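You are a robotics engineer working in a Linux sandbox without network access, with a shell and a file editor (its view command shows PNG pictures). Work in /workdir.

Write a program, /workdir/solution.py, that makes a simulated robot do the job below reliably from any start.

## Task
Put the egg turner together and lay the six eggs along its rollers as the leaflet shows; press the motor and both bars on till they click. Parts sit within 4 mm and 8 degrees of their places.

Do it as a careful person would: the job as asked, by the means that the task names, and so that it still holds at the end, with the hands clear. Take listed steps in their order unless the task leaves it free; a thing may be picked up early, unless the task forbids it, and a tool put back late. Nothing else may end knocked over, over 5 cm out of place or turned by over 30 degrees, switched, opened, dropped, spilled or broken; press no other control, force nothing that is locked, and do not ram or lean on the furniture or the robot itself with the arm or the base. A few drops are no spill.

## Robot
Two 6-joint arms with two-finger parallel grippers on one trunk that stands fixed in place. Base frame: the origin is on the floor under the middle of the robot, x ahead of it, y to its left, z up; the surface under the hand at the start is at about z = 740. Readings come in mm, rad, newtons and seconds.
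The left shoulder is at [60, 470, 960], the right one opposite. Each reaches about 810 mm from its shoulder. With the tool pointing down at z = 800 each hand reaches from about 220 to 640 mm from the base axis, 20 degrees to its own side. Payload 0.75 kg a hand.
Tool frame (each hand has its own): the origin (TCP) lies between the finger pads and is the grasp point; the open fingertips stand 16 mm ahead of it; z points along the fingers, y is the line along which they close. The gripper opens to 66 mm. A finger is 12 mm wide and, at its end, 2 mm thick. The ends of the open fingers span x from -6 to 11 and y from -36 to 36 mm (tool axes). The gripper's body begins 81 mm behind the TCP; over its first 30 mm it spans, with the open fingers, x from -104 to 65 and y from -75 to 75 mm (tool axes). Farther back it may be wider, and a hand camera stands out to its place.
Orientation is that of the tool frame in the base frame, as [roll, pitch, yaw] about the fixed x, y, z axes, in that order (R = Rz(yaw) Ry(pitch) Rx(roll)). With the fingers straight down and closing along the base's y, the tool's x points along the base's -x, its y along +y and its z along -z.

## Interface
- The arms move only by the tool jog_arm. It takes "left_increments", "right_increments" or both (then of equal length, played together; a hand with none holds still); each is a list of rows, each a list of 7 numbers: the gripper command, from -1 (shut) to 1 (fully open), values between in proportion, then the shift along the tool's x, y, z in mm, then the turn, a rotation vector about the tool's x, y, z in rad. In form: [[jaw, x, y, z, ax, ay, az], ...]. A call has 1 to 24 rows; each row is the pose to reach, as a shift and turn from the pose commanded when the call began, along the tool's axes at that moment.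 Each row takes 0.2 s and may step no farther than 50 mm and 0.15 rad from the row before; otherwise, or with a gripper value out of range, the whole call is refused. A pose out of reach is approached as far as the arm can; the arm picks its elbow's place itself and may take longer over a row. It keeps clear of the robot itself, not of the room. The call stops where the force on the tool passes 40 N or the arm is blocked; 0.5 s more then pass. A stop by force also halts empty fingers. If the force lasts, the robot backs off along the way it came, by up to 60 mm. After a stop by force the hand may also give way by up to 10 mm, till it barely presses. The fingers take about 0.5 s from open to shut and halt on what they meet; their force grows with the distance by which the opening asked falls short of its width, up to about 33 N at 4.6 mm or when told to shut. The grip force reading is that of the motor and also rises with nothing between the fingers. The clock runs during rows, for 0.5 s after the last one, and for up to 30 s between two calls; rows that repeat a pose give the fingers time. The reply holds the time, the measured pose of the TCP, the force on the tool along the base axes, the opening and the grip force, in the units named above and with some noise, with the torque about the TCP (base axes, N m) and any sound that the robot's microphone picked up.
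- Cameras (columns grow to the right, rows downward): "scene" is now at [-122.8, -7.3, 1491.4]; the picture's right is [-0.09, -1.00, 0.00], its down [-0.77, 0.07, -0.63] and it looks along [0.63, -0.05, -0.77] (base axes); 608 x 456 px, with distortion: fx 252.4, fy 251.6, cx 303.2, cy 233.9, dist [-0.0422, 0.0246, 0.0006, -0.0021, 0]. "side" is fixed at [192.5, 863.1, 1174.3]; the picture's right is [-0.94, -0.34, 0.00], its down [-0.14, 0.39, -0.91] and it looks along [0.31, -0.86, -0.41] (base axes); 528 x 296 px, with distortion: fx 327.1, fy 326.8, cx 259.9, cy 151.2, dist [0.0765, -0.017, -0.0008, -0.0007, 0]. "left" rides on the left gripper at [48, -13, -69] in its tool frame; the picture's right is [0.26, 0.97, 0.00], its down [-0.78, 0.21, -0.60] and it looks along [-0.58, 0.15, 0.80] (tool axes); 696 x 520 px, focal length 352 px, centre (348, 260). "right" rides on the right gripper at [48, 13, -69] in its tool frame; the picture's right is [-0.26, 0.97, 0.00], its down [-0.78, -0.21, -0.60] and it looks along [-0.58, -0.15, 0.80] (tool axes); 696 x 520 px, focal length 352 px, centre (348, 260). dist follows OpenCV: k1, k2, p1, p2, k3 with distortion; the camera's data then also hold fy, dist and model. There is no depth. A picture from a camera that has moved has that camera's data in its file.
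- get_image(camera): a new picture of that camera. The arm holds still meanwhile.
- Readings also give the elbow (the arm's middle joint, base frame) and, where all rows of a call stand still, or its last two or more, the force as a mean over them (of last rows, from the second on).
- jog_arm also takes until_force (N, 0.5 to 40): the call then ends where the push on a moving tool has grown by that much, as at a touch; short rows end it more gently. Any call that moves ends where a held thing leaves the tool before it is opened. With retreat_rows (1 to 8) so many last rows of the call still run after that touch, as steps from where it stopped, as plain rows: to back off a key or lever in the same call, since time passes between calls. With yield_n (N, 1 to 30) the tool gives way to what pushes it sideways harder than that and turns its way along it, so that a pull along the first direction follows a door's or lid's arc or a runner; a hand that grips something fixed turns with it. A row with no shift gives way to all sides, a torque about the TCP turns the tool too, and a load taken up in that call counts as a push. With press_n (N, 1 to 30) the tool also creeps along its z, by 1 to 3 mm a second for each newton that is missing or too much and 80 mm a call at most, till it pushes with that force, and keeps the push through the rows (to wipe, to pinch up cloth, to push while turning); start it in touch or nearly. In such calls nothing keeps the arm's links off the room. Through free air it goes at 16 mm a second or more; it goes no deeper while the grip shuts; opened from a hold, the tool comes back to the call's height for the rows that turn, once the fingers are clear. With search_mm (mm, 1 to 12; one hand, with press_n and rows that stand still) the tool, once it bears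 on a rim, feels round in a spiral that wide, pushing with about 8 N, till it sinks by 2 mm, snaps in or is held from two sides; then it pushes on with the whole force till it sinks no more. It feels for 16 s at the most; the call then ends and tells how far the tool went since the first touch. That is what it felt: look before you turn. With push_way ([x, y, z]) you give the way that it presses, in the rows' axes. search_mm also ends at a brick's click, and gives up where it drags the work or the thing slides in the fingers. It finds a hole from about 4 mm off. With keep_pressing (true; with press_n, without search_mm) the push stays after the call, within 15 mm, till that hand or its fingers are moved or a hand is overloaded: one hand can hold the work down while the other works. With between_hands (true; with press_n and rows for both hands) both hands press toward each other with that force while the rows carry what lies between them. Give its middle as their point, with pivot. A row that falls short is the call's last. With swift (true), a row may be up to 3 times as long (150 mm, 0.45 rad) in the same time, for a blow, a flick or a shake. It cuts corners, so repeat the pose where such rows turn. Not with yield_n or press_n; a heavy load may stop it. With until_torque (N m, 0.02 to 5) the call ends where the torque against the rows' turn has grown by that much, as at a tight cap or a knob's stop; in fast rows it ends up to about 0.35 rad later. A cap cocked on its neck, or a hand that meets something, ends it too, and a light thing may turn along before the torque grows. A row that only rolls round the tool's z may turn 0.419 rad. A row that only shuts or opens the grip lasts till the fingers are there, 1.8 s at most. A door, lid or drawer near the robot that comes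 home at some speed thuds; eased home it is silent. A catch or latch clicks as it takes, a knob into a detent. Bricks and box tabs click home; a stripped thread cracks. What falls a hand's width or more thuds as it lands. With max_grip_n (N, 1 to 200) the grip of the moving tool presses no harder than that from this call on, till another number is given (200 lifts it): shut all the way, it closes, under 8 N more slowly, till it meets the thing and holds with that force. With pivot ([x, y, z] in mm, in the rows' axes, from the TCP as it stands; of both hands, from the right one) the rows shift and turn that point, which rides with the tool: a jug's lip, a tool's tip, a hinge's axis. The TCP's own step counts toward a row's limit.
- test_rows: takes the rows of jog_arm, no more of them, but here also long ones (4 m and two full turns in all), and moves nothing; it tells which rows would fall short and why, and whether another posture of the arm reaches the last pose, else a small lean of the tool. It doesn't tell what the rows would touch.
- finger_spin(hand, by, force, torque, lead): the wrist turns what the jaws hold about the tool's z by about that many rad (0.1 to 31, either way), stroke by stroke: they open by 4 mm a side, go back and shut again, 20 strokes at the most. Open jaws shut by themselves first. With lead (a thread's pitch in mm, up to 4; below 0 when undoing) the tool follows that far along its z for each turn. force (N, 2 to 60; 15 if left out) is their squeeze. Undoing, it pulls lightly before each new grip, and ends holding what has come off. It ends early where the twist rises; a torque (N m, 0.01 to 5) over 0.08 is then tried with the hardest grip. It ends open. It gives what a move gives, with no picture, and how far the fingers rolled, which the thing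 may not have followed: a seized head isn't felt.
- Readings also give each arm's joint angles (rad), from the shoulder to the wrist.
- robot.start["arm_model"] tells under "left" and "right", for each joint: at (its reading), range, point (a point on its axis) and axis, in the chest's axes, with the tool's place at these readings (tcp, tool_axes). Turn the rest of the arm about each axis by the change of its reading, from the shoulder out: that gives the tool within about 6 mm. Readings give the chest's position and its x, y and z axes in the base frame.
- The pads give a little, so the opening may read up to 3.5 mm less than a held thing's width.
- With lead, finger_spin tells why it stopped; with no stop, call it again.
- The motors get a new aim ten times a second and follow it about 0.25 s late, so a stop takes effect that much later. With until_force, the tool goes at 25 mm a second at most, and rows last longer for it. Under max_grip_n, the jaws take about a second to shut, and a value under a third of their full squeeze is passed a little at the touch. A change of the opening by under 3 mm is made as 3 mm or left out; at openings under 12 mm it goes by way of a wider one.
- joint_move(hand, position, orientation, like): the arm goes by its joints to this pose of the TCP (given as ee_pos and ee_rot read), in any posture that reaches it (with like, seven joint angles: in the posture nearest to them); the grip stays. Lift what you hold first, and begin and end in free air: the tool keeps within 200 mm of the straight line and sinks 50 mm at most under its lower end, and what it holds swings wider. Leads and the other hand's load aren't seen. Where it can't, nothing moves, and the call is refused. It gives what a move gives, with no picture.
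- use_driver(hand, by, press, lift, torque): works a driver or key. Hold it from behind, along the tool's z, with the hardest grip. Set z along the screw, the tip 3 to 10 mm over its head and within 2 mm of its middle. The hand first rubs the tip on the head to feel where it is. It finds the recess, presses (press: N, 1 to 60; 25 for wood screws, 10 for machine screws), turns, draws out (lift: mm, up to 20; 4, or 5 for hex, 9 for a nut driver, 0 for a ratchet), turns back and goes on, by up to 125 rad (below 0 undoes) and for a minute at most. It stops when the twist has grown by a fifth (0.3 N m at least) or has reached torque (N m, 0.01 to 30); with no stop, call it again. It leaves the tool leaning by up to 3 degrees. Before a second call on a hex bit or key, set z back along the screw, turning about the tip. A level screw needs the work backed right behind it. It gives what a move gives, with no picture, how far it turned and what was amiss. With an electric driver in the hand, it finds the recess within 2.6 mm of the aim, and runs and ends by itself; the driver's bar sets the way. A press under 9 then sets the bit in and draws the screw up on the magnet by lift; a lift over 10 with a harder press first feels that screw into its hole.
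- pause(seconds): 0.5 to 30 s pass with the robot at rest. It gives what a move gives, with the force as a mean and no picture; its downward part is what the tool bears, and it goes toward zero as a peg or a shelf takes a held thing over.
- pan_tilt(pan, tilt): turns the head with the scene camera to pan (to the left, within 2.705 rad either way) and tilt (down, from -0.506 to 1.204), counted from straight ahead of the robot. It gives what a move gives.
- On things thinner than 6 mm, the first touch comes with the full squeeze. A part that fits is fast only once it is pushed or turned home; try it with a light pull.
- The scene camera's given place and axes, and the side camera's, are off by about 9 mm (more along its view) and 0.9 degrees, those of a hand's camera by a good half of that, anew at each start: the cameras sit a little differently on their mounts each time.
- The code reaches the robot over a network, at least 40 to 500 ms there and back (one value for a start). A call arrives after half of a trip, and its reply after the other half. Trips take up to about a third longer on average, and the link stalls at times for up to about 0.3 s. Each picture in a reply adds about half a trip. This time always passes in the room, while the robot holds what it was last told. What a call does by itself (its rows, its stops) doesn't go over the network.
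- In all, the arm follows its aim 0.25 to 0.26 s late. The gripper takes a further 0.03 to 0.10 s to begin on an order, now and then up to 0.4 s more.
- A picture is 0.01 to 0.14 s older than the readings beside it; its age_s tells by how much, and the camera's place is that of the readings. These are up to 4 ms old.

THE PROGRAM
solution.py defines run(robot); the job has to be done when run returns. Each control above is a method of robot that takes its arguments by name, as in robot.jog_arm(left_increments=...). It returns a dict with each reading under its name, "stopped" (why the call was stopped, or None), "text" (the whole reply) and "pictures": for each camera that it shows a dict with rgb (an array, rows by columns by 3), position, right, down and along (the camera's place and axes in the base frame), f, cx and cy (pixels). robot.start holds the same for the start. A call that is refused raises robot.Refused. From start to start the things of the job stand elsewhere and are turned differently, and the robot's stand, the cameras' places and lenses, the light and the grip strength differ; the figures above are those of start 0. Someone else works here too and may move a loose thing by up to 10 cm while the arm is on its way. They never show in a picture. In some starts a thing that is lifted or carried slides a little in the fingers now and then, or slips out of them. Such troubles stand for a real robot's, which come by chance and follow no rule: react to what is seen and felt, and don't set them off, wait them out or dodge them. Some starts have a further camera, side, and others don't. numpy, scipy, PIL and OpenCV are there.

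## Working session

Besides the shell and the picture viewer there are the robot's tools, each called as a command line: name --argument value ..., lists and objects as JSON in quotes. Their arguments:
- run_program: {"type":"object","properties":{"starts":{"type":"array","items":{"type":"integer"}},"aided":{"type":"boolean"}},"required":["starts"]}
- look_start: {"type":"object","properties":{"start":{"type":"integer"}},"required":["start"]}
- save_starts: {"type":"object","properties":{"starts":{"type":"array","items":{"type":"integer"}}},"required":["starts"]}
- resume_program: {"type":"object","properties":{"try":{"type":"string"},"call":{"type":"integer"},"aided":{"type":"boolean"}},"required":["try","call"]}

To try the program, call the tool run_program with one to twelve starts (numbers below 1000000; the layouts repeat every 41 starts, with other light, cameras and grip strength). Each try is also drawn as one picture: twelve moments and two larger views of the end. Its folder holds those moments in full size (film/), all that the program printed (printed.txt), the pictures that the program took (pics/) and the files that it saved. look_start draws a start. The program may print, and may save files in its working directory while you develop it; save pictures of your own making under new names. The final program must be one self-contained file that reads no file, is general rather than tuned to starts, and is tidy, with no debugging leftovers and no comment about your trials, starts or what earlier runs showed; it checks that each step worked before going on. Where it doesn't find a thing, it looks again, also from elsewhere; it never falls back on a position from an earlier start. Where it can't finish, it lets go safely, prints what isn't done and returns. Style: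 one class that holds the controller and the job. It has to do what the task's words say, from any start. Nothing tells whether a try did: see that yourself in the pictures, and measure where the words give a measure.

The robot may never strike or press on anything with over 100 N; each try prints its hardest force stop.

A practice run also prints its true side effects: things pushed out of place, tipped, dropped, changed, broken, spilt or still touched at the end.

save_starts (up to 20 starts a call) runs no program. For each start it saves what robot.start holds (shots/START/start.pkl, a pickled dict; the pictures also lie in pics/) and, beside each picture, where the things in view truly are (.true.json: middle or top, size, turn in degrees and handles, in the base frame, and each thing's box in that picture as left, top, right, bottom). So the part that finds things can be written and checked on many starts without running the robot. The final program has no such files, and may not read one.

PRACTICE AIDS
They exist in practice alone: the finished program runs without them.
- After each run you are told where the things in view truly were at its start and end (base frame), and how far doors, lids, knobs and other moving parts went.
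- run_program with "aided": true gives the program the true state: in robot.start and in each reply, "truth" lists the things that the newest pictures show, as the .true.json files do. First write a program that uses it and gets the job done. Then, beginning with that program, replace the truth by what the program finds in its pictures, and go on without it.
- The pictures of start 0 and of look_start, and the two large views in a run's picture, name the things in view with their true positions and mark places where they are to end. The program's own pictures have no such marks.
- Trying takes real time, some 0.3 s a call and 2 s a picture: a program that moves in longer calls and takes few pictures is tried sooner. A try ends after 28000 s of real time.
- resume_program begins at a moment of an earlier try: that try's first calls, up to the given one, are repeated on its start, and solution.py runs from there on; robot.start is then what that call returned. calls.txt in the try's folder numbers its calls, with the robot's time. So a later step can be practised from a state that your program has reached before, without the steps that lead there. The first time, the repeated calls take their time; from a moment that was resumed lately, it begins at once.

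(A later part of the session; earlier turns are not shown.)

```bash
cd /workdir; wc -l src/*.py
```

```text
   161 src/a_math.py
   122 src/b_shape.py
   137 src/c_vision.py
   140 src/d_models.py
    59 src/e_colour.py
   122 src/f_kinds.py
   271 src/g_ground.py
   182 src/h_plan.py
   355 src/m_arm.py
   454 src/n_job.py
     4 src/z_run.py
  2007 total
```

```bash
cd /workdir; cat src/m_arm.py
```

```text
# ---------------------------------------------------------------- controller and job

def leaning(tilt, toward, heading):
    """Tool axes: fingers down with the camera's side toward heading, then tilted toward an azimuth."""
    return spin(np.array([np.sin(toward), -np.cos(toward), 0]) * tilt) @ spin(Z * heading) @ np.diag([1.0, -1, -1])


ATTITUDES = np.array([pose(axes=leaning(*np.radians(angles))) for angles in product(
    range(0, 46, 9), range(0, 360, 30), range(0, 360, 15)) if angles[0] or not angles[1]])
CLEAR_HEIGHT = TABLE + 125
MOST_STEPS, MOST_TROUBLES = 150, 6
STIFFNESS = np.array([300e3, 250e3, 250e3, 80e3, 80e3, 80e3])  # N mm a rad


def blind_spots(mount, opening):
    return rimmed(silhouette(fingers(round(opening)), inverse(mount), grow=4))


def sighting(view, target, found):
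    """Where a camera saw the frame (target 0) or the racks (1), and how much that tells."""
    spread = np.linalg.inv(found.information) + np.diag([0.35] * 3 + [0.0015] * 3) ** 2
    return Record(arm=view.arm, read=view.read, target=target, at=inverse(view.camera) @ found.at,
                  weight=np.linalg.cholesky(np.linalg.inv(spread)).T)


class EggTurner:
    def __init__(self, robot):
        self.robot = robot
        self.arms = [Record(hand=hand, side=np.sign(SHOULDER[hand][1]), zero=np.zeros(6), base=np.zeros(3), mount=MOUNT[hand],
                            deck=DECK, table=BROWN, sense=np.zeros(6), learned=np.zeros((2, 6)), jaw=1.0, held=None,
                            command=None, astray=True) for hand in SHOULDER]
        self.frame, self.things, self.tall = None, [], np.zeros(CELLS.shape[:2], np.float32)
        self.sounds, self.doubts, self.overviews, self.lost = "", [], 0, False
        self.take_readings(robot.start)

    # ------------------------------------------------------------ moving

    def take_readings(self, reply):
        for arm in self.arms:
            axes = Rotation.from_euler("xyz", reply[f"{arm.hand}_ee_rot"]).as_matrix()
            arm.read = backward(arm.hand, pose(reply[f"{arm.hand}_ee_pos"], axes))
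            arm.opening = reply[f"{arm.hand}_grip_width"]
            arm.force = np.array(reply.get(f"{arm.hand}_mean force", reply[f"{arm.hand}_ft_force"]))

    @staticmethod
    def tool(arm):
        return pose_for(arm, arm.read)

    def take_command(self, arm):
        """Make the commanded pose a known one by a short joint move in free air."""
        joints = arm.read - np.eye(6)[1] * 0.04
        at = forward(arm.hand, joints)
        self.take_readings(self.robot.joint_move(
            hand=arm.hand, position=at[:3, 3].tolist(), orientation=Rotation.from_matrix(at[:3, :3]).as_euler("xyz").tolist(),
            like=np.insert(joints, 2, 0).tolist()))
        arm.command, arm.astray, arm.learned = joints, False, np.zeros((2, 6))

    def play(self, arm, commands, **options):
        """Send joint commands as rows of tool poses. Returns whether they all ran."""
        rows = []
        for start, end in zip([arm.command, *commands], commands):
            end = np.clip(end, LOWEST, HIGHEST)
            start = rows[-1] if rows else start
            step = jacobian(arm.hand, (start + end) / 2) @ (end - start)
            count = int(max(np.linalg.norm(step[:3]) / 44, np.linalg.norm(step[3:]) / 0.135, np.abs(end - start).max() / 0.2))
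            rows += list(np.linspace(start, end, count + 2)[1:])
        for batch in np.array_split(rows, (len(rows) + 23) // 24):
            back = inverse(forward(arm.hand, arm.command))
            steps = [back @ forward(arm.hand, joints) for joints in batch]
            increments = [[arm.jaw, *step[:3, 3].tolist(), *turn_of(step).tolist()] for step in steps]
            reply = self.robot.jog_arm(**{f"{arm.hand}_increments": increments}, **options)
            self.take_readings(reply)
            self.sounds += reply["text"].lower()
            arm.command = batch[-1]
            if reply["stopped"] or "robot's body" in reply["text"]:
                arm.command, arm.astray = arm.read - lag(arm.hand, arm.read, np.ones(6)), True
                return False
        return True

    def follow(self, arm, path, touch=False):
        """Follow joint angles, allowing for sag and friction, and learn from where the arm comes to rest."""
        last, commands = arm.read, []

        def command_for(joints):
            share = (arm.sense + 1) / 2
            return joints - lag(arm.hand, joints, arm.sense) - share * arm.learned[1] - (1 - share) * arm.learned[0]

        arm.sense = arm.sense * [0, 1, 0, 0, 0, 0]
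        sense = np.clip(arm.sense + (path[min(2, len(path) - 1)] - last) / SOFTNESS, -1, 1)
        if abs(sense[1] - arm.sense[1]) > 1:
            arm.sense = sense * [0, 1, 0, 0, 0, 0]
            commands.append(command_for(last))
        for joints in path:
            arm.sense = np.clip(arm.sense + (joints - last) / SOFTNESS, -1, 1)
            commands.append(command_for(joints))
            last = joints
        if not self.play(arm, commands + commands[-1:]):
            self.check_grip(arm)
            raise Trouble(f"the {arm.hand} arm was stopped")
        if not (touch or arm.astray):
            if np.linalg.norm((self.tool(arm) - pose_for(arm, last))[:3, 3]) > 13:
                arm.astray = True
                raise Trouble(f"the {arm.hand} hand met something on its way")
            miss = np.clip(arm.read - last, -0.012, 0.012) * 0.35
            miss[1] *= abs(arm.sense[1]) > 0.9
            arm.learned = np.clip(arm.learned + miss * np.array([1 - arm.sense, 1 + arm.sense]) / 2, -0.02, 0.02)

    def glide(self, arm, target, speed=12.0, touch=False):
        """Move in a straight line, by at most speed mm a row, and slow down at the end."""
        start = self.tool(arm)
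        step = offset(start, target)
        length = max(np.linalg.norm(step[:3]), 150 * np.linalg.norm(step[3:]), 0.01)
        left = [0.0]
        while left[-1] + min(speed, 1.2 + 0.5 * left[-1]) < length:
            left.append(left[-1] + min(speed, 1.2 + 0.5 * left[-1]))
        path = joints_for(arm, np.array([nudged(start, step * (1 - rest / length)) for rest in left[::-1]]))
        if np.isnan(path).any():
            raise Trouble(f"the {arm.hand} arm cannot reach that far")
        self.follow(arm, path, touch)

    def travel(self, arm, target):
        """Swing through free air to a pose, never sinking below the straight line."""
        start, end = arm.read, joints_for(arm, target)
        count = int(np.abs(end - start) @ [14, 10, 8, 5, 5, 6]) + 3
        shares = np.linspace(0, 1, count + 1)[1:]
        shares = 0.4 * shares + 0.6 * (1 - np.cos(np.pi * shares)) / 2
        path = []
        for share, height in zip(shares, np.interp(shares, (0, 1), (self.tool(arm)[2, 3], target[2, 3]))):
            joints = start + (end - start) * share
            at = pose_for(arm, joints)
            raised = joints_for(arm, shifted(at, Z * max(height - at[2, 3], 0)))
            path.append(joints if np.isnan(raised).any() else raised)
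        arm.learned *= 0.8
        self.follow(arm, path)

    def rise(self, arm, height):
        """Come out from under what is tall, and lift to a height."""
        start = self.backed_off(arm, self.tool(arm))
        for stop in (start, self.above(arm, start, height)):
            if stop[2, 3] > self.tool(arm)[2, 3] + 5:
                self.glide(arm, stop, speed=20)

    def backed_off(self, arm, at):
        """A pose moved up and back till the hand can rise straight from it, past the basket's rim."""
        poses = np.array([shifted(at, (-4 * k, 0, 6 * k)) for k in range(15)])
        return poses[np.argmax(lift(ground_of(self.tall, []), poses, self.bulk(arm), 8) <= 0)]

    def above(self, arm, at, height):
        """A pose raised to a height, and drawn in toward the shoulder where the arm is too short for that."""
        at = shifted(at, Z * max(height - at[2, 3], 0))
        inward = unit((SHOULDER[arm.hand] - at[:3, 3]) * [1, 1, 0])
        for _ in range(60):
            if joints_for(arm, at)[2] > 0.4:
                break
            at = shifted(at, inward * 3)
        return at

    def ground(self, *without):
        return ground_of(self.tall, self.things, *without, *(arm.held.thing for arm in self.arms if arm.held))

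    def bulk(self, arm):
        """Points on the gripper and on what it holds, in the tool's axes."""
        finger = np.r_[FINGER_END[::3], FINGER_REST] + Y * arm.opening / 2
        load = [apply(arm.held.at, arm.held.thing.kind.skin)] if arm.held else []
        return np.concatenate([BODY, finger, finger * [1, -1, 1], *load])

    def swing(self, arm, target, height):
        """Go to a pose at no less than a height on the way, and over the top of all that is known."""
        target = self.above(arm, target, 0)
        end = self.backed_off(arm, target)
        self.rise(arm, 0)
        poses = np.array([pose_for(arm, joints) for joints in np.linspace(arm.read, joints_for(arm, end), 50)])
        height = max(height, (poses[:, 2, 3] + lift(self.ground(), poses, self.bulk(arm), 8, 8, arm.deck + 8)).max())
        self.rise(arm, max(height, CLEAR_HEIGHT * arm.astray))
        if arm.astray:
            self.take_command(arm)
        stops = self.above(arm, end, height), end, target
        self.travel(arm, stops[0])
        for last, stop in zip(stops, stops[1:]):
            if stop[2, 3] < last[2, 3] - 1:
                self.glide(arm, stop, speed=20)

    def go(self, arm, target):
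        self.park(self.arms[arm is self.arms[0]])
        self.swing(arm, target, CLEAR_HEIGHT * (np.linalg.norm((target - self.tool(arm))[:2, 3]) > 70))

    def park(self, arm):
        rest = pose((300, arm.side * 500, TABLE + 250), leaning(0, 0, np.pi))
        if np.linalg.norm(self.tool(arm)[:3, 3] - rest[:3, 3]) > 60:
            self.swing(arm, rest, CLEAR_HEIGHT)

    def line_up(self, arm, target, points, tolerance):
        """Come down toward a pose in short stages, till points on the tool rest close enough to their plumb lines."""
        for attempt in range(10):
            height = (4.5, 3, 1.5, 0)[attempt % 4]
            if attempt and height == 4.5:
                self.glide(arm, shifted(target, Z * 10))
            self.glide(arm, shifted(target, Z * height))
            misses = (apply(self.tool(arm), points) - apply(target, points))[:, :2]
            if np.linalg.norm(misses, axis=1).max() < tolerance * (1 + attempt / 8):
                break

    def lower(self, arm, target):
        """Go straight down to a pose. Returns how far the tool stays above it."""
        self.glide(arm, target, speed=5, touch=True)
        if 0.7 < self.tool(arm)[2, 3] - target[2, 3] < 5:
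            self.glide(arm, shifted(target, Z * (target[2, 3] - self.tool(arm)[2, 3])), touch=True)
        return self.tool(arm)[2, 3] - target[2, 3]

    def set_jaws(self, arm, opening, force=200):
        arm.jaw = float(2 * min(opening, FULL_OPENING) / FULL_OPENING - 1)
        if not (self.play(arm, [arm.command], max_grip_n=force) or opening and self.play(arm, [arm.command] * 4)):
            raise Trouble(f"the {arm.hand} fingers were stopped")

    # ------------------------------------------------------------ looking

    def look(self, arm):
        picture = self.robot.get_image(camera=arm.hand)["pictures"][arm.hand]
        axes = Rotation.from_matrix(np.c_[picture["right"], picture["down"], picture["along"]]).as_matrix()
        arm.read = backward(arm.hand, pose(picture["position"], axes) @ inverse(MOUNT[arm.hand]))
        if arm.held:
            arm.held.thing.at = self.tool(arm) @ arm.held.at
        return Record(rgb=picture["rgb"], camera=self.tool(arm) @ arm.mount, blocked=blind_spots(arm.mount, arm.opening),
                      arm=arm, read=arm.read, table=arm.table)

    def vantage(self, arm, target, away, wish):
        """A tool pose near the wished attitude from which the target shows above the fingers."""
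        spot = apply(arm.mount, unit(np.array([0, -0.42, 1])) * away)
        tools = ATTITUDES.copy()
        tools[:, :3, 3] = target - ATTITUDES[:, :3, :3] @ spot
        tools[:, 2, 3] = np.maximum(tools[:, 2, 3], CLEAR_HEIGHT)
        cost = strain(arm, tools) + 3 * (3 - np.einsum("nij,ij->n", tools[:, :3, :3], wish))
        if not np.isfinite(cost.min()):
            nearer = target + 20 * unit((SHOULDER[arm.hand] - target) * [1, 1, 0])
            return self.vantage(arm, nearer, away, wish)
        return tools[cost.argmin()]

    # ------------------------------------------------------------ calibration

    def calibrate_mount(self, arm, views):
        """Find how the camera sits on the gripper from where it sees the open fingers."""
        model, found = fingers(round(arm.opening)), []
        loose = (5, 5, 6, 0.006, 0.006, 0.006)
        for view in views:
            bare = Record(rgb=view.rgb, camera=MOUNT[arm.hand], table=BROWN, blocked=rimmed(np.zeros_like(view.blocked)))
            starts = [np.eye(4), *(pose(way * 7) for way in (X, -X, Z, -Z))] if not found else [found[-1].at]
            tries = [fit(model, start, [bare], loose, (40, 20, 10), colour="finger", prior=np.eye(4)).at
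                     for start in starts] + starts
            best = max((fit(model, at, [bare], loose, (10, 5, 3), prior=np.eye(4)) for at in tries), key=lambda r: r.score)
            if best.score > 0.8:
                found.append(best)
        if found:
            arm.mount = inverse(screw(np.median([offset(np.eye(4), r.at) for r in found], 0))) @ MOUNT[arm.hand]
        return bool(found)

    @staticmethod
    def find_frame(view, near=None):
        """Fit the frame to a picture from afar, starting at its yellow patch and at an earlier guess."""
        starts, view.table = [] if near is None else [near], table_colour(view)
        for patch in blobs(view, "yellow", 6000)[:1]:
            corners = on_plane(view, cv2.convexHull(patch.astype(np.float32))[:, 0], TABLE + 15)
            starts.append(pose([*(corners.min(0) + corners.max(0))[:2] / 2, TABLE]))
        results = [Record(score=0, at=near)]
        for start in starts:
            rough = fit(FRAME, start, [view], (25, 25, 15, 0.1, 0.1, 0.1), (80, 60, 40, 20, 10), colour="yellow")
            results.append(fit(FRAME, rough.at, [view], (10, 10, 10, 0.05, 0.05, 0.05), (8, 4, 3)))
        return max(results, key=lambda r: r.score)

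    def solve_arms(self, sightings):
        """Find the joints' zero errors, the arms' own places and those of frame and racks from all sightings of these."""
        def adopt(values):
            for arm, own in zip(self.arms, values[:18].reshape(2, 9)):
                arm.zero, arm.base = own[:6], own[6:]
            return [pose((x, y, TABLE), spin(Z * yaw)) for x, y, yaw in values[18:].reshape(2, 3)]

        def misses(values):
            targets, out = adopt(values), [(values - start) / doubt]
            for seen in sightings:
                camera = pose_for(seen.arm, seen.read) @ seen.arm.mount
                out.append(seen.weight @ offset(targets[seen.target], camera @ seen.at))
            return np.concatenate(out)

        start = np.r_[np.zeros(18), np.tile([*self.frame[:2, 3], 0], 2)]
        doubt = np.r_[np.tile([0.05] * 6 + [6, 3, 2.5], 2), np.tile([200, 200, 0.03], 2)]
        guess = np.r_[np.ravel([(*arm.zero, *arm.base) for arm in self.arms]), start[18:]]
        return adopt(least_squares(misses, guess, loss="soft_l1", x_scale="jac").x)

    def calibrate(self):
        """Let each hand look at the frame from several sides, and correct its readings by what it sees."""
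        sightings, views = [], []
        for arm in self.arms:
            self.take_command(arm)
        for arm in self.arms[::-1]:
            side, first, known = arm.side, len(views), len(sightings)
            for shift in (0, 150, -150):
                self.go(arm, self.vantage(arm, np.array([470, side * 40 + shift, TABLE]), 340, leaning(0, 0, side * 1.9)))
                views.append(self.look(arm))
                if self.calibrate_mount(arm, views[first:]):
                    self.correct(views[-1:])
                found = self.find_frame(views[-1], self.frame)
                if found.at is not None:
                    self.frame = self.frame if sightings else pose((*found.at[:2, 3], TABLE))
                    break
            else:
                raise Trouble("the frame is not to be seen")
            stations = ((330, 0, 0, 110), (300, 20, -60, 180), (230, 20, 0, 45), (200, 25, -100, 120),
                        (210, 0, 0, 200), (190, 30, -20, 150), (280, 10, 0, 70), (260, 10, -60, 150))
            for away, tilt, toward, heading in stations:
                wish = leaning(*np.radians([tilt, side * toward, side * heading]))
                self.go(arm, self.vantage(arm, self.frame[:3, 3] + Y * side * (330 - away) / 3, away, wish))
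                views.append(self.look(arm))
                found = self.find_frame(views[-1], self.frame)
                if found.score > 0.68:
                    sightings.append(sighting(views[-1], 0, found))
                    self.frame = self.solve_arms(sightings)[0]
                if len(sightings) == known + 5:
                    break
            if len(sightings) < known + 3 or not self.calibrate_mount(arm, views[first:]):
                raise Trouble(f"the {arm.hand} camera could not be calibrated")
            self.frame = self.solve_arms(sightings)[0]
        return views

    @staticmethod
    def correct(views):
        """Give earlier pictures the camera's place as it is now known."""
        for view in views:
            view.camera = pose_for(view.arm, view.read) @ view.arm.mount
            view.blocked = blind_spots(view.arm.mount, FULL_OPENING)

    def set_up(self):
        """Calibrate on the frame and then on the racks too, which lie to both sides, and map what stands on the table."""
        close, wide = self.calibrate(), self.overview()
        frame = thing_of(FRAME_KIND, self.frame)
        holders = search(HOLDERS_KIND, 1, wide, [frame], np.ones(CELLS.shape[:2], bool), LIKELY)
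        if not holders:
            raise Trouble("the racks are not to be seen")
        fixtures = [frame, *holders]
        for reaches in ((12, 6, 3, 3), (5, 3, 3)):
            self.correct(close + wide)
            sightings = []
            for view, (target, thing) in product(close + wide, enumerate(fixtures)):
                found = fit(thing.kind.model, thing.at, [view], (8, 8, 8, 0.02, 0.02, 0.02), reaches)
                found = fit(thing.kind.model, found.at, [view], (30, 30, 30, 0.1, 0.1, 0.1), (3, 3))
                if found.score > 0.68 and found.count > 200:
                    sightings.append(sighting(view, target, found))
            frame.at, holders[0].at = self.solve_arms(sightings)
        self.correct(wide)
        for arm in self.arms:
            before_deck = pose((230, self.frame[1, 3] + 150 * arm.side, TABLE + 25), leaning(0, 0, arm.side * np.pi / 2))
            off = offset(forward(arm.hand, joints_for(arm, before_deck)), before_deck)
            arm.deck = DECK + np.maximum(off[[0, 2]], -4) + 3
        self.frame, self.things, self.tall = frame.at, fixtures, tall_things(wide, frame.at[0, 3] + 170)
        self.find_parts(wide)
```

```bash
cd /workdir; cat src/n_job.py
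```

```text
    # ------------------------------------------------------------ keeping track of things

    def parts(self, own):
        return [thing for thing in self.things if thing.kind is own]

    def others(self, thing):
        return near([other for other in self.things if other is not thing], thing.kind, thing.at)

    def set_frame(self, at):
        """Move the frame, and all that is seated in it."""
        frame = self.things[0]
        at = pose((*at[:2, 3], TABLE), along(at[:3, 0] * [1, 1, 0]))
        change = at @ inverse(frame.at)
        for thing in self.things:
            if thing.seat is not None:
                thing.at = change @ thing.at
        frame.at = self.frame = at

    def see_frame(self, view, slack=6):
        """Check on the frame. Returns False only where enough of it should show and it is not there."""
        others = self.others(self.things[0])
        close = fit(FRAME, self.frame, [view], (0.5, 0.5, 0.4, 0.001, 0.001, 0.002), (5, 3, 3), others)
        if close.count > 100 and close.score < 0.85:
            moved = refit(FRAME_KIND, self.frame, [view], others, (slack, slack, 0.1), (0.001, 0.001, slack / 300))
            if moved.count > 100 and moved.score > max(close.score + 0.14, 0.75):
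                self.set_frame(moved.at)
                return True
        if close.score > 0.7:
            self.set_frame(nudged(self.frame, offset(self.frame, close.at) * close.count / (close.count + 400)))
        return close.score > 0.5 or close.count < 200

    def see_part(self, thing, views, slack):
        """Refit a part. Its depth and tilt in a picture are least certain, so prefer a pose in which it would rest."""
        own, before, others = thing.kind, thing.at, self.others(thing)
        free = refit_part(own, before, views, others, slack)
        seen = free.count >= 20 and (free.score > 0.6 or own is IDLER and fills(own, free.at, views[-1], ()))
        if seen:
            at = upturned(own, free.at)
            ray = views[-1].camera[:3, 3] - at[:3, 3]
            for rest in self.resting(thing, at):
                start = pose(at[:3, 3] + ray * (rest[2, 3] - at[2, 3]) / max(ray[2], 50), rest[:3, :3])
                result = fit(own.model, start, views, (3, 3, 0.1, 0.003, 0.003, 0.1), (5, 3, 3), others)
                if result.score > free.score - 0.07:
                    at = upturned(own, result.at)
                    break
            if own.long:
                lengthwise = free.at if shows_ends(own, at, views[-1]) else before
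                at = shifted(at, at[:3, 1] * (at[:3, 1] @ (lengthwise - at)[:3, 3]))
                at = shifted(at, at[:3, 1] * slid_along(own, at, views[-1]))
            thing.at, thing.seat = at, seat_of(own, at, self.frame)
        return self.see_idler_seat(thing, before, views[-1]) or seen if own is IDLER else seen

    def see_idler_seat(self, thing, near_to, view):
        """A gear's teeth give edges everywhere, so tell by its colour whether it lies in a seat."""
        alike = [other.at for other in self.parts(IDLER) if other is not thing]
        for k, seat in enumerate(IDLER.seats):
            if np.linalg.norm((self.frame @ seat - near_to)[:3, 3]) < 14 and fills(IDLER, self.frame @ seat, view, alike):
                thing.at, thing.seat = thing.at if thing.seat == k else self.frame @ seat, k
                return True
        thing.seat = None
        return False

    def resting(self, thing, at):
        """The poses near a given one in which a part would be borne by a seat, or by what is under it."""
        own, poses = thing.kind, []
        tilts = [at] if own is EGG else [settled(own, at), at]
        for seat in own.seats:
            if np.linalg.norm((self.frame @ seat - at)[:3, 3]) < 9:
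                poses += [shifted(tilts[0], Z * (self.frame @ seat - at)[2, 3])]
        ground = self.ground(thing)
        for tilt in tilts:
            shaken = np.array([shifted(tilt, (x, y, 0)) for x, y in product((-2, -1, 0, 1, 2), repeat=2)])
            rise = lift(ground, shaken, own.skin, 0).min()
            if abs(rise) < 7:
                poses.append(shifted(tilt, Z * rise))
        return poses

    def recognise(self, thing, view):
        """Make sure, from close by, which way round a part lies."""
        own, middle = thing.kind, apply(thing.at, thing.kind.middle)
        guesses = [thing.at, pose(middle) @ HALF_TURN @ pose(-middle) @ thing.at]
        if len(lying(own)) < 30:
            poses = np.array([shifted(at, middle * [1, 1, 0]) for at in lying(own)])
            rises = lift(self.ground(thing), poses, own.skin, 0)
            guesses += [shifted(at, Z * rise) for at, rise in zip(poses, rises) if rise < 15]
        others = self.others(thing)
        rival, known = identify(own, guesses, [view], others), refit_part(own, thing.at, [view], others, 6)
        if rival.score > max(merit(own, known) + 0.03, 0.6):
            thing.at = upturned(own, rival.at)
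        return self.see_part(thing, [view], 6)

    def see_around(self, thing, view):
        """Bring what lies round a part up to date."""
        def within(other, reach):
            points = apply(inverse(other.at) @ thing.at, thing.kind.skin[::9])
            return distance(other.kind.model.solids, points, reach).min() < reach

        if within(self.things[0], 50):
            self.see_frame(view)
        for other in self.things[2:]:
            if other is not thing and other.seat is None and within(other, 35):
                self.see_part(other, [view], 4)

    def see_held(self, arm, view):
        """Refit what a hand holds; it can slide between the pads and turn about their closing line."""
        held, tool = arm.held, self.tool(arm)
        own, before, pad = held.thing.kind, held.thing.at, pose(PAD - Z * 4)
        result = refit(own, before, [view], (), (3, 0.5, 2), (0.01, 0.01, 0.01), tool[:3, :3])
        slides = product([0] if own.long else (0, -6, 6), (0, 6), (0, -0.15, 0.15, -0.3, 0.3))
        for x, z, turn in [(0, 0, 0)] if result.score > 0.8 else slides:
            start = tool @ pad @ screw(np.array([x, 0, z, 0, turn, 0])) @ inverse(pad) @ held.at
            other = fit(own.model, start, [view], (4, 0.5, 4, 0.02, 0.1, 0.02), (16, 8, 4, 3), axes=tool[:3, :3])
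            if other.count >= 20 and other.score > result.score + (0.2 if own is EGG else 0.06):
                result = other
        if result.score > 0.55:
            at = result.at
            if own.long:  # a bar's end shows at too flat an angle for more than a comparison with the first look
                slid = at[:3, 1] @ (at - before)[:3, 3]
                held.bias = slid if held.bias is None else held.bias
                at = shifted(at, -at[:3, 1] * (held.bias if abs(slid - held.bias) > 2 else slid))
                at = shifted(at, at[:3, 1] * slid_along(own, at, view))
            held.thing.at, held.at = at, inverse(tool) @ at

    def see_egg(self, thing, views):
        """Tell from two pictures how an egg is pitched and which end is the pointed one."""
        others = self.others(thing)
        thing.at = pointed(true_axis(EGG, thing.at, views, others), views, others)
        thing.seat = seat_of(EGG, thing.at, self.frame)

    def look_across(self, arm, thing, view):
        """Take a second picture of a part, from the side of its length that tells the most."""
        across = np.arctan2(thing.at[1, 0], thing.at[0, 0]) + np.pi / 2
        tools = [self.vantage(arm, thing.at[:3, 3], 190, leaning(0.5, toward, toward + np.pi + aside))
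                 for toward in (across, across + np.pi) for aside in (-1.2, 0, 1.2)]

        def shown(tool):
            rays = [unit(thing.at[:3, 3] - camera[:3, 3]) for camera in (view.camera, tool @ arm.mount)]
            return abs(np.cross(*rays) @ thing.at[:3, 0]) - 0.1 * strain(arm, tool)

        self.go(arm, max(tools, key=shown))
        return self.look(arm)

    def inspect(self):
        """Look at the frame from both sides and check all that has been laid into it and is not yet held in."""
        closed = any(thing.seat is not None for thing in self.parts(GEAR_BAR))
        laid = [thing for thing in self.things if thing.seat is not None and not thing.pressed
                and not (closed and thing.kind in (IDLER, ROLLER))]
        views = []
        for arm in self.arms:
            self.set_jaws(arm, FULL_OPENING)
            self.go(arm, self.vantage(arm, apply(self.frame, Z * 30), 270, leaning(0.35, -arm.side * 1.5, arm.side * 1.6)))
            views.append(self.look(arm))
            if not self.see_frame(views[-1], 12):
                return False
        for thing in laid:
            before = thing.at, thing.seat
            for view in views:
                thing.at, thing.seat = before
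                if self.see_part(thing, [view], 3) and thing.seat is not None:
                    break
            else:
                thing.seat = None
            if thing.kind is EGG and thing.seat is not None:
                self.see_egg(thing, views)
        return True

    def overview(self, ahead=35, away=370):
        """Pictures that look down on the whole table, each time from other places."""
        aside, views = 28 * (self.overviews % 3), []
        self.overviews += 1
        spots = [self.frame[:3, 3] + [ahead, y - aside, 0] for y in range(-480, 620, 84)]
        for arm in self.arms:
            self.set_jaws(arm, FULL_OPENING)
            for spot in sorted((spot for spot in spots if arm.side * spot[1] > -70), key=lambda spot: arm.side * spot[1]):
                self.go(arm, self.vantage(arm, spot, away, leaning(0.25, arm.side * np.pi / 2, arm.side * np.pi / 2)))
                views.append(self.look(arm))
                views[-1].table = table_colour(views[-1])
            arm.table = np.median([view.table for view in views if view.arm is arm], 0)
        return views

    def allowed(self):
        """The places on the table where a part may lie."""
        x, y = self.things[1].at[:2, 3]
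        return (cv2.dilate(self.tall, disc(4)) == 0) & (CELLS[..., 0] > x + TABLE_EDGE - 12) & (np.abs(CELLS[..., 1] - y) < 680)

    def find_parts(self, views):
        """Find every part that is not yet seated, looking again from elsewhere for any that does not show."""
        self.things = self.things[:2] + [thing for thing in self.things[2:] if thing.seat is not None]
        for elsewhere, least in ((None, SURE), ((-50, 320), SURE), ((110, 320), LIKELY)):
            missing = [own for own in (GEAR_BAR, FRONT_BAR, ROLLER, EGG, IDLER, MOTOR, THERMOMETER)
                       if len(self.parts(own)) < len(own.seats)]
            views = views + self.overview(*elsewhere) if elsewhere and missing else views
            for own in missing:
                self.things += search(own, len(own.seats) - len(self.parts(own)), views, self.things, self.allowed(), least)

    def survey(self):
        """Find everything anew that may have moved."""
        if not self.inspect():
            for found in search(FRAME_KIND, 1, self.overview(), [], self.allowed(), LIKELY):
                self.set_frame(found.at)
            if not self.inspect():
                raise Lost("the frame is not to be seen")
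        self.find_parts(self.overview())

    # ------------------------------------------------------------ taking and setting down

    def draw_up(self, arm, by):
        now = self.tool(arm)
        self.glide(arm, self.above(arm, now, now[2, 3] + by), speed=8)

    def size_up(self, move):
        """Look at a part from above, and plan its move anew by what shows."""
        arm, thing, own, tool = move.arm, move.thing, move.thing.kind, move.pick.tool
        self.set_jaws(arm, FULL_OPENING)
        if own.long:
            heading = np.arctan2(tool[1, 0], tool[0, 0])
            hover = self.vantage(arm, thing.at[:3, 3] + 70 * unit(tool[:3, 0] * [1, 1, 0]), 290, leaning(0, 0, heading))
        else:
            hover = tool @ pose(Z * -55)
            hover = shifted(hover, Z * max(headroom(self.ground(), arm, hover[None], FULL_OPENING, 8, 8)[0] + 20, 0))
        self.go(arm, hover)
        view = self.look(arm)
        self.see_around(thing, view)
        if not self.recognise(thing, view):
            raise Lost(f"the {own.name} is not where it was")
        if own is EGG:
            self.see_egg(thing, [view, self.look_across(arm, thing, view)])
        ground = self.ground(thing)
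        goal = move.goal if move.seat is None else self.frame @ own.seats[move.seat]
        return view, best_move(thing, picks_of(own, thing.at, ground, [arm]), places_of(own, goal, ground, [arm]),
                               goal, move.seat)

    def pick(self, planned):
        """Take a part. Returns False where a close look shows that the move has to be planned anew."""
        arm, thing, own, seat = planned.arm, planned.thing, planned.thing.kind, planned.thing.seat
        first, move = self.size_up(planned)
        if move.cost > min(FEASIBLE, planned.cost + 2 * EASY) or thing.seat not in (None, seat):
            return False
        thing.tried[move.grasp] += 2
        grip, before = inverse(thing.at) @ move.pick.tool, thing.at
        low = ground_of(0 * self.tall, self.things)
        lifts = [headroom(low, arm, move.pick.tool[None], gap, 4, 4)[0] for gap in (0, 20, 40)]
        clear = max(rise for rise in lifts if rise < lifts[0] + 40)
        if headroom(self.ground(), arm, move.pick.tool[None], FULL_OPENING, 4, 4)[0] > clear + 7:
            self.set_jaws(arm, move.pick.opening)
        self.swing(arm, shifted(move.pick.tool, Z * (clear + 9)), 0)
        same_way = np.linalg.norm(offset(planned.pick.tool, move.pick.tool)[3:]) < 0.5 and not own.long
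        if not self.see_part(thing, [first] * bool(same_way) + [self.look(arm)], 2):
            raise Lost(f"the {own.name} is not where it was")
        tool = nudged(before, misfit(own, before, thing.at)) @ grip
        self.set_jaws(arm, move.pick.opening)
        for _ in range(2):
            self.line_up(arm, shifted(tool, Z * clear), PAD[None], 1.0)
            if self.lower(arm, tool) < 3:
                break
        else:
            raise Trouble(f"the fingers met something beside the {own.name}")
        miss = offset(np.eye(4), inverse(tool) @ self.tool(arm)) * [1, 0, 1, 0, 1, 0]
        self.set_jaws(arm, 0, own.force)
        grasp = own.grasps[move.grasp]
        if not -(0.65 * grasp.width if grasp.rough else 4.5) < arm.opening - grasp.width < 2.5:
            self.set_jaws(arm, move.pick.opening)
            raise Trouble(f"the {own.name} is not in the fingers")
        arm.held = Record(thing=thing, at=inverse(grip @ screw(miss)), width=arm.opening, origin=thing.at, bias=None)
        thing.seat = None
        if own.long:
            self.see_held(arm, self.look(arm))
        self.draw_up(arm, own.engage + 15)
        return True

    def ways_down(self, arm, goal, ground):
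        """How to have the tool so that what it holds is at a goal."""
        own, grasp = arm.held.thing.kind, Record(at=inverse(arm.held.at), width=arm.held.width)
        return approaches(own, goal, arm, ground, [grasp], (own.least_drop, own.most_drop))[0]

    def way_down(self, arm, goal):
        way = self.ways_down(arm, goal, self.ground())
        if way.cost > FEASIBLE:
            raise Trouble(f"the {arm.held.thing.kind.name} cannot be set down as it is held")
        return way

    def take_aim(self, arm, at_frame):
        """Check on what a hand holds, and on the frame if that is where it goes."""
        self.check_grip(arm)
        view = self.look(arm)
        self.see_held(arm, view)
        if at_frame and not (self.see_frame(view) or self.see_frame(view, 15)):
            raise Lost("the frame is not where it was")

    def check_grip(self, arm):
        if arm.held and arm.opening < arm.held.width / 2:
            thing, arm.held = arm.held.thing, None
            self.things.remove(thing)
            raise Lost(f"the {thing.kind.name} slipped out of the fingers")

    def place(self, arm, goal, seat=None):
        """Set down what a hand holds. Where it lands on a rim, lift it, look, and try a little to the side."""
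        thing, own, at_frame = arm.held.thing, arm.held.thing.kind, seat is not None
        spot = own.seats[seat] if at_frame else inverse(self.frame) @ goal
        for attempt, aside in enumerate(own.asides):
            if attempt % 3 == 0:
                self.go(arm, shifted(self.way_down(arm, self.frame @ spot).tool, Z * (own.engage + (90 if attempt else 35))))
                self.take_aim(arm, at_frame)
            way = self.way_down(arm, self.frame @ spot)
            self.swing(arm, shifted(way.tool, Z * (own.engage + 9)), 0)
            self.take_aim(arm, at_frame)
            at = way.tool @ arm.held.at
            tool = nudged(at, misfit(own, at, self.frame @ shifted(spot, (*aside, 0)))) @ inverse(arm.held.at)
            self.line_up(arm, shifted(tool, Z * (own.engage + 1)), apply(arm.held.at, own.skin), 0.7)
            self.sounds = ""
            if self.lower(arm, shifted(tool, Z * way.lift)) < (own.leeway if at_frame else 8):
                break
            self.glide(arm, shifted(tool, Z * (own.engage + 9)), speed=8)
        else:
            raise Trouble(f"the {own.name} does not go into its place")
        self.check_grip(arm)
        self.set_jaws(arm, way.opening)
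        arm.held, thing.at = None, upturned(own, self.frame @ spot)
        thing.pressed = own.clicks and at_frame and self.clicked()
        self.draw_up(arm, 60 - way.lift)
        if headroom(self.ground(), arm, self.tool(arm)[None], FULL_OPENING, 4, 4)[0] < 0:
            self.set_jaws(arm, FULL_OPENING)
        view = self.look(arm)
        if at_frame:
            self.see_frame(view)
        if not (self.see_part(thing, [view], 4) and (thing.seat is not None) == at_frame or self.recognise(thing, view)):
            raise Lost(f"the {own.name} did not stay where it was put")

    def put_aside(self, arm):
        """Set down what a hand holds on a free spot, or else where it came from."""
        ground = self.ground()
        spots = [*free_spots(arm.held.thing, ground, self.things[1].at, [{arm: 0}]), Record(at=arm.held.origin, cost=4)]
        self.place(arm, min(spots, key=lambda spot: spot.cost + self.ways_down(arm, spot.at, ground).cost).at)

    def clicked(self):
        return "snap" in self.sounds or "click" in self.sounds

    def push_down(self, thing, point):
        """Push on a point of a part with the shut fingertips, harder and harder. Returns whether it clicked."""
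        spot = apply(thing.at, point)
        tools = ATTITUDES.copy()
        tools[:, :3, 3] = spot - tools[:, :3, :3] @ PAD
        costs = [wobble(arm, tools) + (np.arccos(-tools[:, 2, 2]) / 0.4) ** 2
                 + 10 * np.maximum(headroom(self.ground(), arm, tools, 0, 2, 8) - 4, 0) for arm in self.arms]
        side, k = np.unravel_index(np.argmin(costs), np.shape(costs))
        arm = self.arms[side]
        self.set_jaws(arm, FULL_OPENING)
        self.go(arm, shifted(tools[k], Z * 35))
        if not self.see_frame(self.look(arm)):
            raise Lost("the frame is not where it was")
        tool = shifted(tools[k], apply(thing.at, point) - spot)
        self.set_jaws(arm, 0)
        self.line_up(arm, shifted(tool, Z * 4), PAD[None], 1.5)
        self.sounds = ""
        self.lower(arm, tool)
        start, rates = arm.command, jacobian(arm.hand, arm.read + arm.zero)[2]
        for force in range(4, 45, 4):
            if self.clicked() or not self.play(arm, [start - rates * force / STIFFNESS] * 2):
                break
        if not arm.astray:
            self.play(arm, [start])
        self.draw_up(arm, 50)
        return self.clicked()

    def press(self, thing):
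        """Press a part home: in its middle, and if it does not click there, toward its ends too."""
        half, top = thing.kind.model.corners[:, 1:].max(0)
        for share in (0, 0.6, -0.6):
            if self.push_down(thing, np.array([0, share * half, top])):
                break
            if not self.inspect():
                raise Lost("the frame is not where it was")
            if thing.seat is None:
                raise Trouble(f"the {thing.kind.name} is not in its place")
        else:
            self.doubts.append(f"the {thing.kind.name} is in its place and was pressed hard, but no click was heard")
        thing.pressed = True

    # ------------------------------------------------------------ the job

    def filled(self, own):
        return {thing.seat for thing in self.parts(own) if thing.seat is not None and (thing.pressed or not own.clicks)}

    def undone(self):
        """The kinds of part that are not all in place, in the leaflet's order."""
        return [own for own in KINDS if len(self.filled(own)) < len(own.seats)]

    def advance(self, own):
        """Do the next thing for a kind of part, and check the frame once the kind is complete."""
        proud = [thing for thing in self.parts(own) if own.clicks and thing.seat is not None]
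        if proud:
            self.press(proud[0])
        else:
            move = fetch_early(self.things, self.tall, self.arms) or plan(own, self.things, self.tall, self.arms)
            if move is None:
                raise Lost(f"no {own.name} is seen that can be reached")
            if self.pick(move):
                self.place(move.arm, move.goal, move.seat)
        if own not in self.undone() and not self.inspect():
            raise Lost("the frame is not where it was")

    def free_hands(self):
        """Get both hands clear of the work and empty."""
        for arm in self.arms:
            if arm.astray or arm.held:
                self.rise(arm, CLEAR_HEIGHT)
            self.check_grip(arm)
            if arm.held:
                self.put_aside(arm)

    def let_go(self, arm):
        """Lower whatever a hand still holds onto what is under it, and take the hand away."""
        if arm.held:
            now = self.tool(arm)
            self.lower(arm, shifted(now, Z * lift(self.ground(), now[None], self.bulk(arm), 2, 1, arm.deck)[0]))
            self.set_jaws(arm, arm.held.width + 12)
            arm.held = None
        self.park(arm)

    def attempt(self, step, *arguments):
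        """Carry out a step. Returns what went wrong, if anything did."""
        try:
            step(*arguments)
        except (Trouble, self.robot.Refused, ValueError) as trouble:
            print(f"Trouble: {trouble}")
            return trouble
        return None

    def next_step(self):
        if not self.things:
            self.set_up()
        self.free_hands()
        if self.lost:
            self.survey()
            self.lost = False
        if self.undone():
            self.advance(self.undone()[0])

    def work(self):
        troubles, best = 0, 0
        for _ in range(MOST_STEPS):
            trouble = self.attempt(self.next_step)
            self.lost = self.lost or isinstance(trouble, (Lost, ValueError))
            done = sum(len(self.filled(own)) for own in KINDS)
            troubles, best = (troubles if done <= best else 0) + (trouble is not None), max(best, done)
            if troubles > MOST_TROUBLES or not (self.undone() or self.lost):
                break
        self.attempt(self.free_hands)
        for arm in self.arms:
            self.attempt(self.let_go, arm)
        for doubt in self.doubts:
            print(f"Not sure: {doubt}")
        print("Not done: " + ", ".join(own.name for own in self.undone()) if self.undone() else "Done.")
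```

```bash
cd /workdir; cat lg.sh; cat lg2.sh; Q=1 W=190 ./lg.sh 036_start20 60 | head -120
```

```text
#!/bin/bash
# lg.sh run [from-plan-call [to-plan-call]] : compact log
f=runs/$1/log.txt
if [ -n "$2" ]; then sed -n "/PLAN at call $2 /,/PLAN at call ${3:-xx} /p" $f; else cat $f; fi | sed 's/^ *//' | awk -v Q="$Q" '
/^#/ { if ($0 ~ /(stop|heard|left the|block|short|hand)/ || J) print; next}
/^set_jaws/ {J=0; if ($3=="0") J=1; next}
/^(glide|travel)/ {J=0; g=$1; next}
/^miss/ {if (Q=="") printf "%s %s; ", substr(g,1,1), $0; next}
/^(see_|-> True|look|pick |place |recognise|take_command)/ {J=0; next}
/^!!/ {if (last==$0) next; last=$0}
/^line_up/ {if (Q!="") next}
/^lower/ {printf "lower "; next}
/^refit/ {if (Q=="2") next}
{J=0; print}' | sed 's/miss //g; s/  */ /g; s/\[ /[/g; s/^refit //' | cut -c1-${W:-230}
#!/bin/bash
sed -n "/PLAN at call $2 /,/PLAN at call $3 /p" runs/$1/log.txt | sed 's/^ *//' | grep -v "^see_\|^-> \|^look\|^set_jaws" | sed 's/  */ /g; s/\[ /[/g; s/stops so far.*//' | cut -c1-${W:-220}
```

```bash
cd /workdir; grep -n "PLAN\|!!\|STEP" runs/036_start20/log.txt | cut -c1-220 | head -50; echo; grep -n "PLAN\|!!\|STEP" runs/036_start23/log.txt | cut -c1-220 | head -70
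```

```text
164:PLAN at call 72 idler gear move(left idler gear[636.8 270.1 754. ] [528.4 -40.8 768. ] g0 c9.1 pick4.6 o18 place4.4 l9.6) seat0 2.4s
191:PLAN at call 80 idler gear move(left idler gear[645.7 351.9 753. ] [528.3  15.2 768. ] g8 c3.9 pick0.4 o39 place2.6 l10.0) seat1 2.1s
309:  !! the idler gear did not stay where it was put
310:!! STEP Lost the idler gear did not stay where it was put 
592:PLAN at call 237 idler gear move(left idler gear[637.  269.7 753.7] [528.3 -40.7 768. ] g0 c9.6 pick5.2 o18 place4.4 l9.6) seat0 2.3s
619:PLAN at call 245 idler gear move(left idler gear[635.7 269.9 753.4] [528.3  15.3 768. ] g11 c6.7 pick1.3 o37 place4.5 l11.3) seat1 2.0s
660:      !! the left arm cannot reach that far
661:    !! the left arm cannot reach that far
662:  !! the left arm cannot reach that far
663:!! STEP Trouble the left arm cannot reach that far 
664:PLAN at call 256 idler gear move(left idler gear[635.2 269.9 753.4] [528.3  15.3 768. ] g18 c8.5 pick3.1 o35 place4.5 l11.3) seat1 2.4s
708:      !! the left arm cannot reach that far
709:    !! the left arm cannot reach that far
710:  !! the left arm cannot reach that far
711:!! STEP Trouble the left arm cannot reach that far 
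712:PLAN at call 267 idler gear move(left idler gear[635.8 269.9 753.4] [528.3  15.3 768. ] g11 c8.5 pick3.1 o35 place4.5 l11.3) seat1 2.3s
760:      !! the left arm cannot reach that far
761:    !! the left arm cannot reach that far
762:  !! the left arm cannot reach that far
763:!! STEP Trouble the left arm cannot reach that far 
764:PLAN at call 279 idler gear move(left idler gear[635.5 270.3 753.4] [528.3  15.3 768. ] g11 c8.5 pick3.1 o35 place4.5 l11.3) seat1 2.3s
809:      !! the left arm cannot reach that far
810:    !! the left arm cannot reach that far
811:  !! the left arm cannot reach that far
812:!! STEP Trouble the left arm cannot reach that far 
813:PLAN at call 290 idler gear move(left idler gear[635.6 269.3 753.4] [528.3  15.3 768. ] g11 c8.5 pick3.1 o35 place4.5 l11.3) seat1 2.3s
851:      !! the left arm cannot reach that far
852:    !! the left arm cannot reach that far
853:  !! the left arm cannot reach that far
854:!! STEP Trouble the left arm cannot reach that far 
855:PLAN at call 300 idler gear move(left idler gear[635.4 269.6 753.4] [528.3  15.3 768. ] g18 c8.5 pick3.1 o35 place4.5 l11.3) seat1 2.2s
894:      !! the left arm cannot reach that far
895:    !! the left arm cannot reach that far
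896:  !! the left arm cannot reach that far
897:!! STEP Trouble the left arm cannot reach that far 

160:PLAN at call 70 idler gear move(right idler gear[325.  106.6 753.8] [523.1 -26.4 768. ] g1 c2.2 pick0.8 o23 place1.4 l6.6) seat2 2.5s
266:PLAN at call 98 idler gear move(right idler gear[612.4 -68.  753.4] [523.3 -82.9 768. ] g8 c4.7 pick1.7 o41 place2.1 l10.0) seat1 1.7s
371:PLAN at call 125 idler gear move(left idler gear[644.3 195.5 753.8] [389.6 -16.7 761.4] g10 c9.5 pick1.4 o41 place0.7 l5.0) seatNone 11.3s
484:  !! the idler gear did not stay where it was put
485:!! STEP Lost the idler gear did not stay where it was put 
621:PLAN at call 207 idler gear move(left idler gear[450.6  31.3 759.5] [424.7 -56.6 761.4] g20 c9.0 pick0.6 o40 place1.0 l0.5) seatNone 8.0s
724:PLAN at call 236 idler gear move(right idler gear[429.9 -52.3 758.2] [ 523.2 -138.6  768. ] g1 c0.7 pick0.3 o24 place0.4 l4.0) seat0 1.5s
883:PLAN at call 279 roller move(right roller[440.5 155.1 769.5] [ 447.4 -166.9  768. ] g8 c9.4 pick8.5 o51 place0.2 l0.5) seat0 0.7s
996:PLAN at call 310 roller move(left roller[440.5 203.1 768.1] [ 447.3 -110.8  768. ] g8 c3.4 pick0.2 o40 place2.5 l0.5) seat1 0.6s
1104:PLAN at call 340 roller move(left roller[441.1 250.  768. ] [447.  -54.7 768. ] g8 c2.0 pick0.4 o42 place1.0 l0.5) seat2 0.5s
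1204:PLAN at call 368 roller move(left roller[543.3 375.1 759.1] [446.7   1.2 768. ] g2 c1.0 pick0.1 o40 place0.6 l0.5) seat3 0.4s
1368:PLAN at call 406 motor move(right motor[ 285.  -278.1  740.2] [ 556.7 -194.3  748. ] g30 c0.4 pick0.1 o56 place0.3 l0.5) seat0 0.1s
1572:PLAN at call 461 wide bar move(right wide bar[ 293.4 -101.6  740. ] [523.1 -96.4 784.3] g6 c0.7 pick0.1 o42 place0.6 l0.5) seat0 0.2s
1737:PLAN at call 516 narrow bar move(left narrow bar[271.4 183.9 740.9] [360.7 -82.8 776.5] g4 c1.3 pick0.4 o28 place0.8 l0.5) seat0 0.2s
1764:  !! the narrow bar is not where it was
1765:!! STEP Lost the narrow bar is not where it was 
1883:PLAN at call 574 narrow bar move(right narrow bar[260.7  86.2 740.2] [360.5 -82.8 776.5] g7 c0.5 pick0.4 o28 place0.1 l0.5) seat0 0.2s
2054:PLAN at call 629 thermometer move(right thermometer[ 430.2 -301.4  773.6] [560.1 -22.  775.6] g7 c2.8 pick0.6 o52 place2.2 l10.2) seat0 0.1s
2164:  !! the thermometer did not stay where it was put
2165:!! STEP Lost the thermometer did not stay where it was put 
2283:PLAN at call 710 thermometer None 1.1s
2284:!! STEP Lost no thermometer is seen that can be reached 
2402:PLAN at call 762 thermometer None 1.1s
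2403:!! STEP Lost no thermometer is seen that can be reached 
2521:PLAN at call 814 thermometer None 1.1s
2522:!! STEP Lost no thermometer is seen that can be reached 
2636:PLAN at call 864 thermometer None 1.1s
2637:!! STEP Lost no thermometer is seen that can be reached 
2755:PLAN at call 916 thermometer None 1.2s
2756:!! STEP Lost no thermometer is seen that can be reached 
2874:PLAN at call 968 thermometer None 1.2s
2875:!! STEP Lost no thermometer is seen that can be reached 
```

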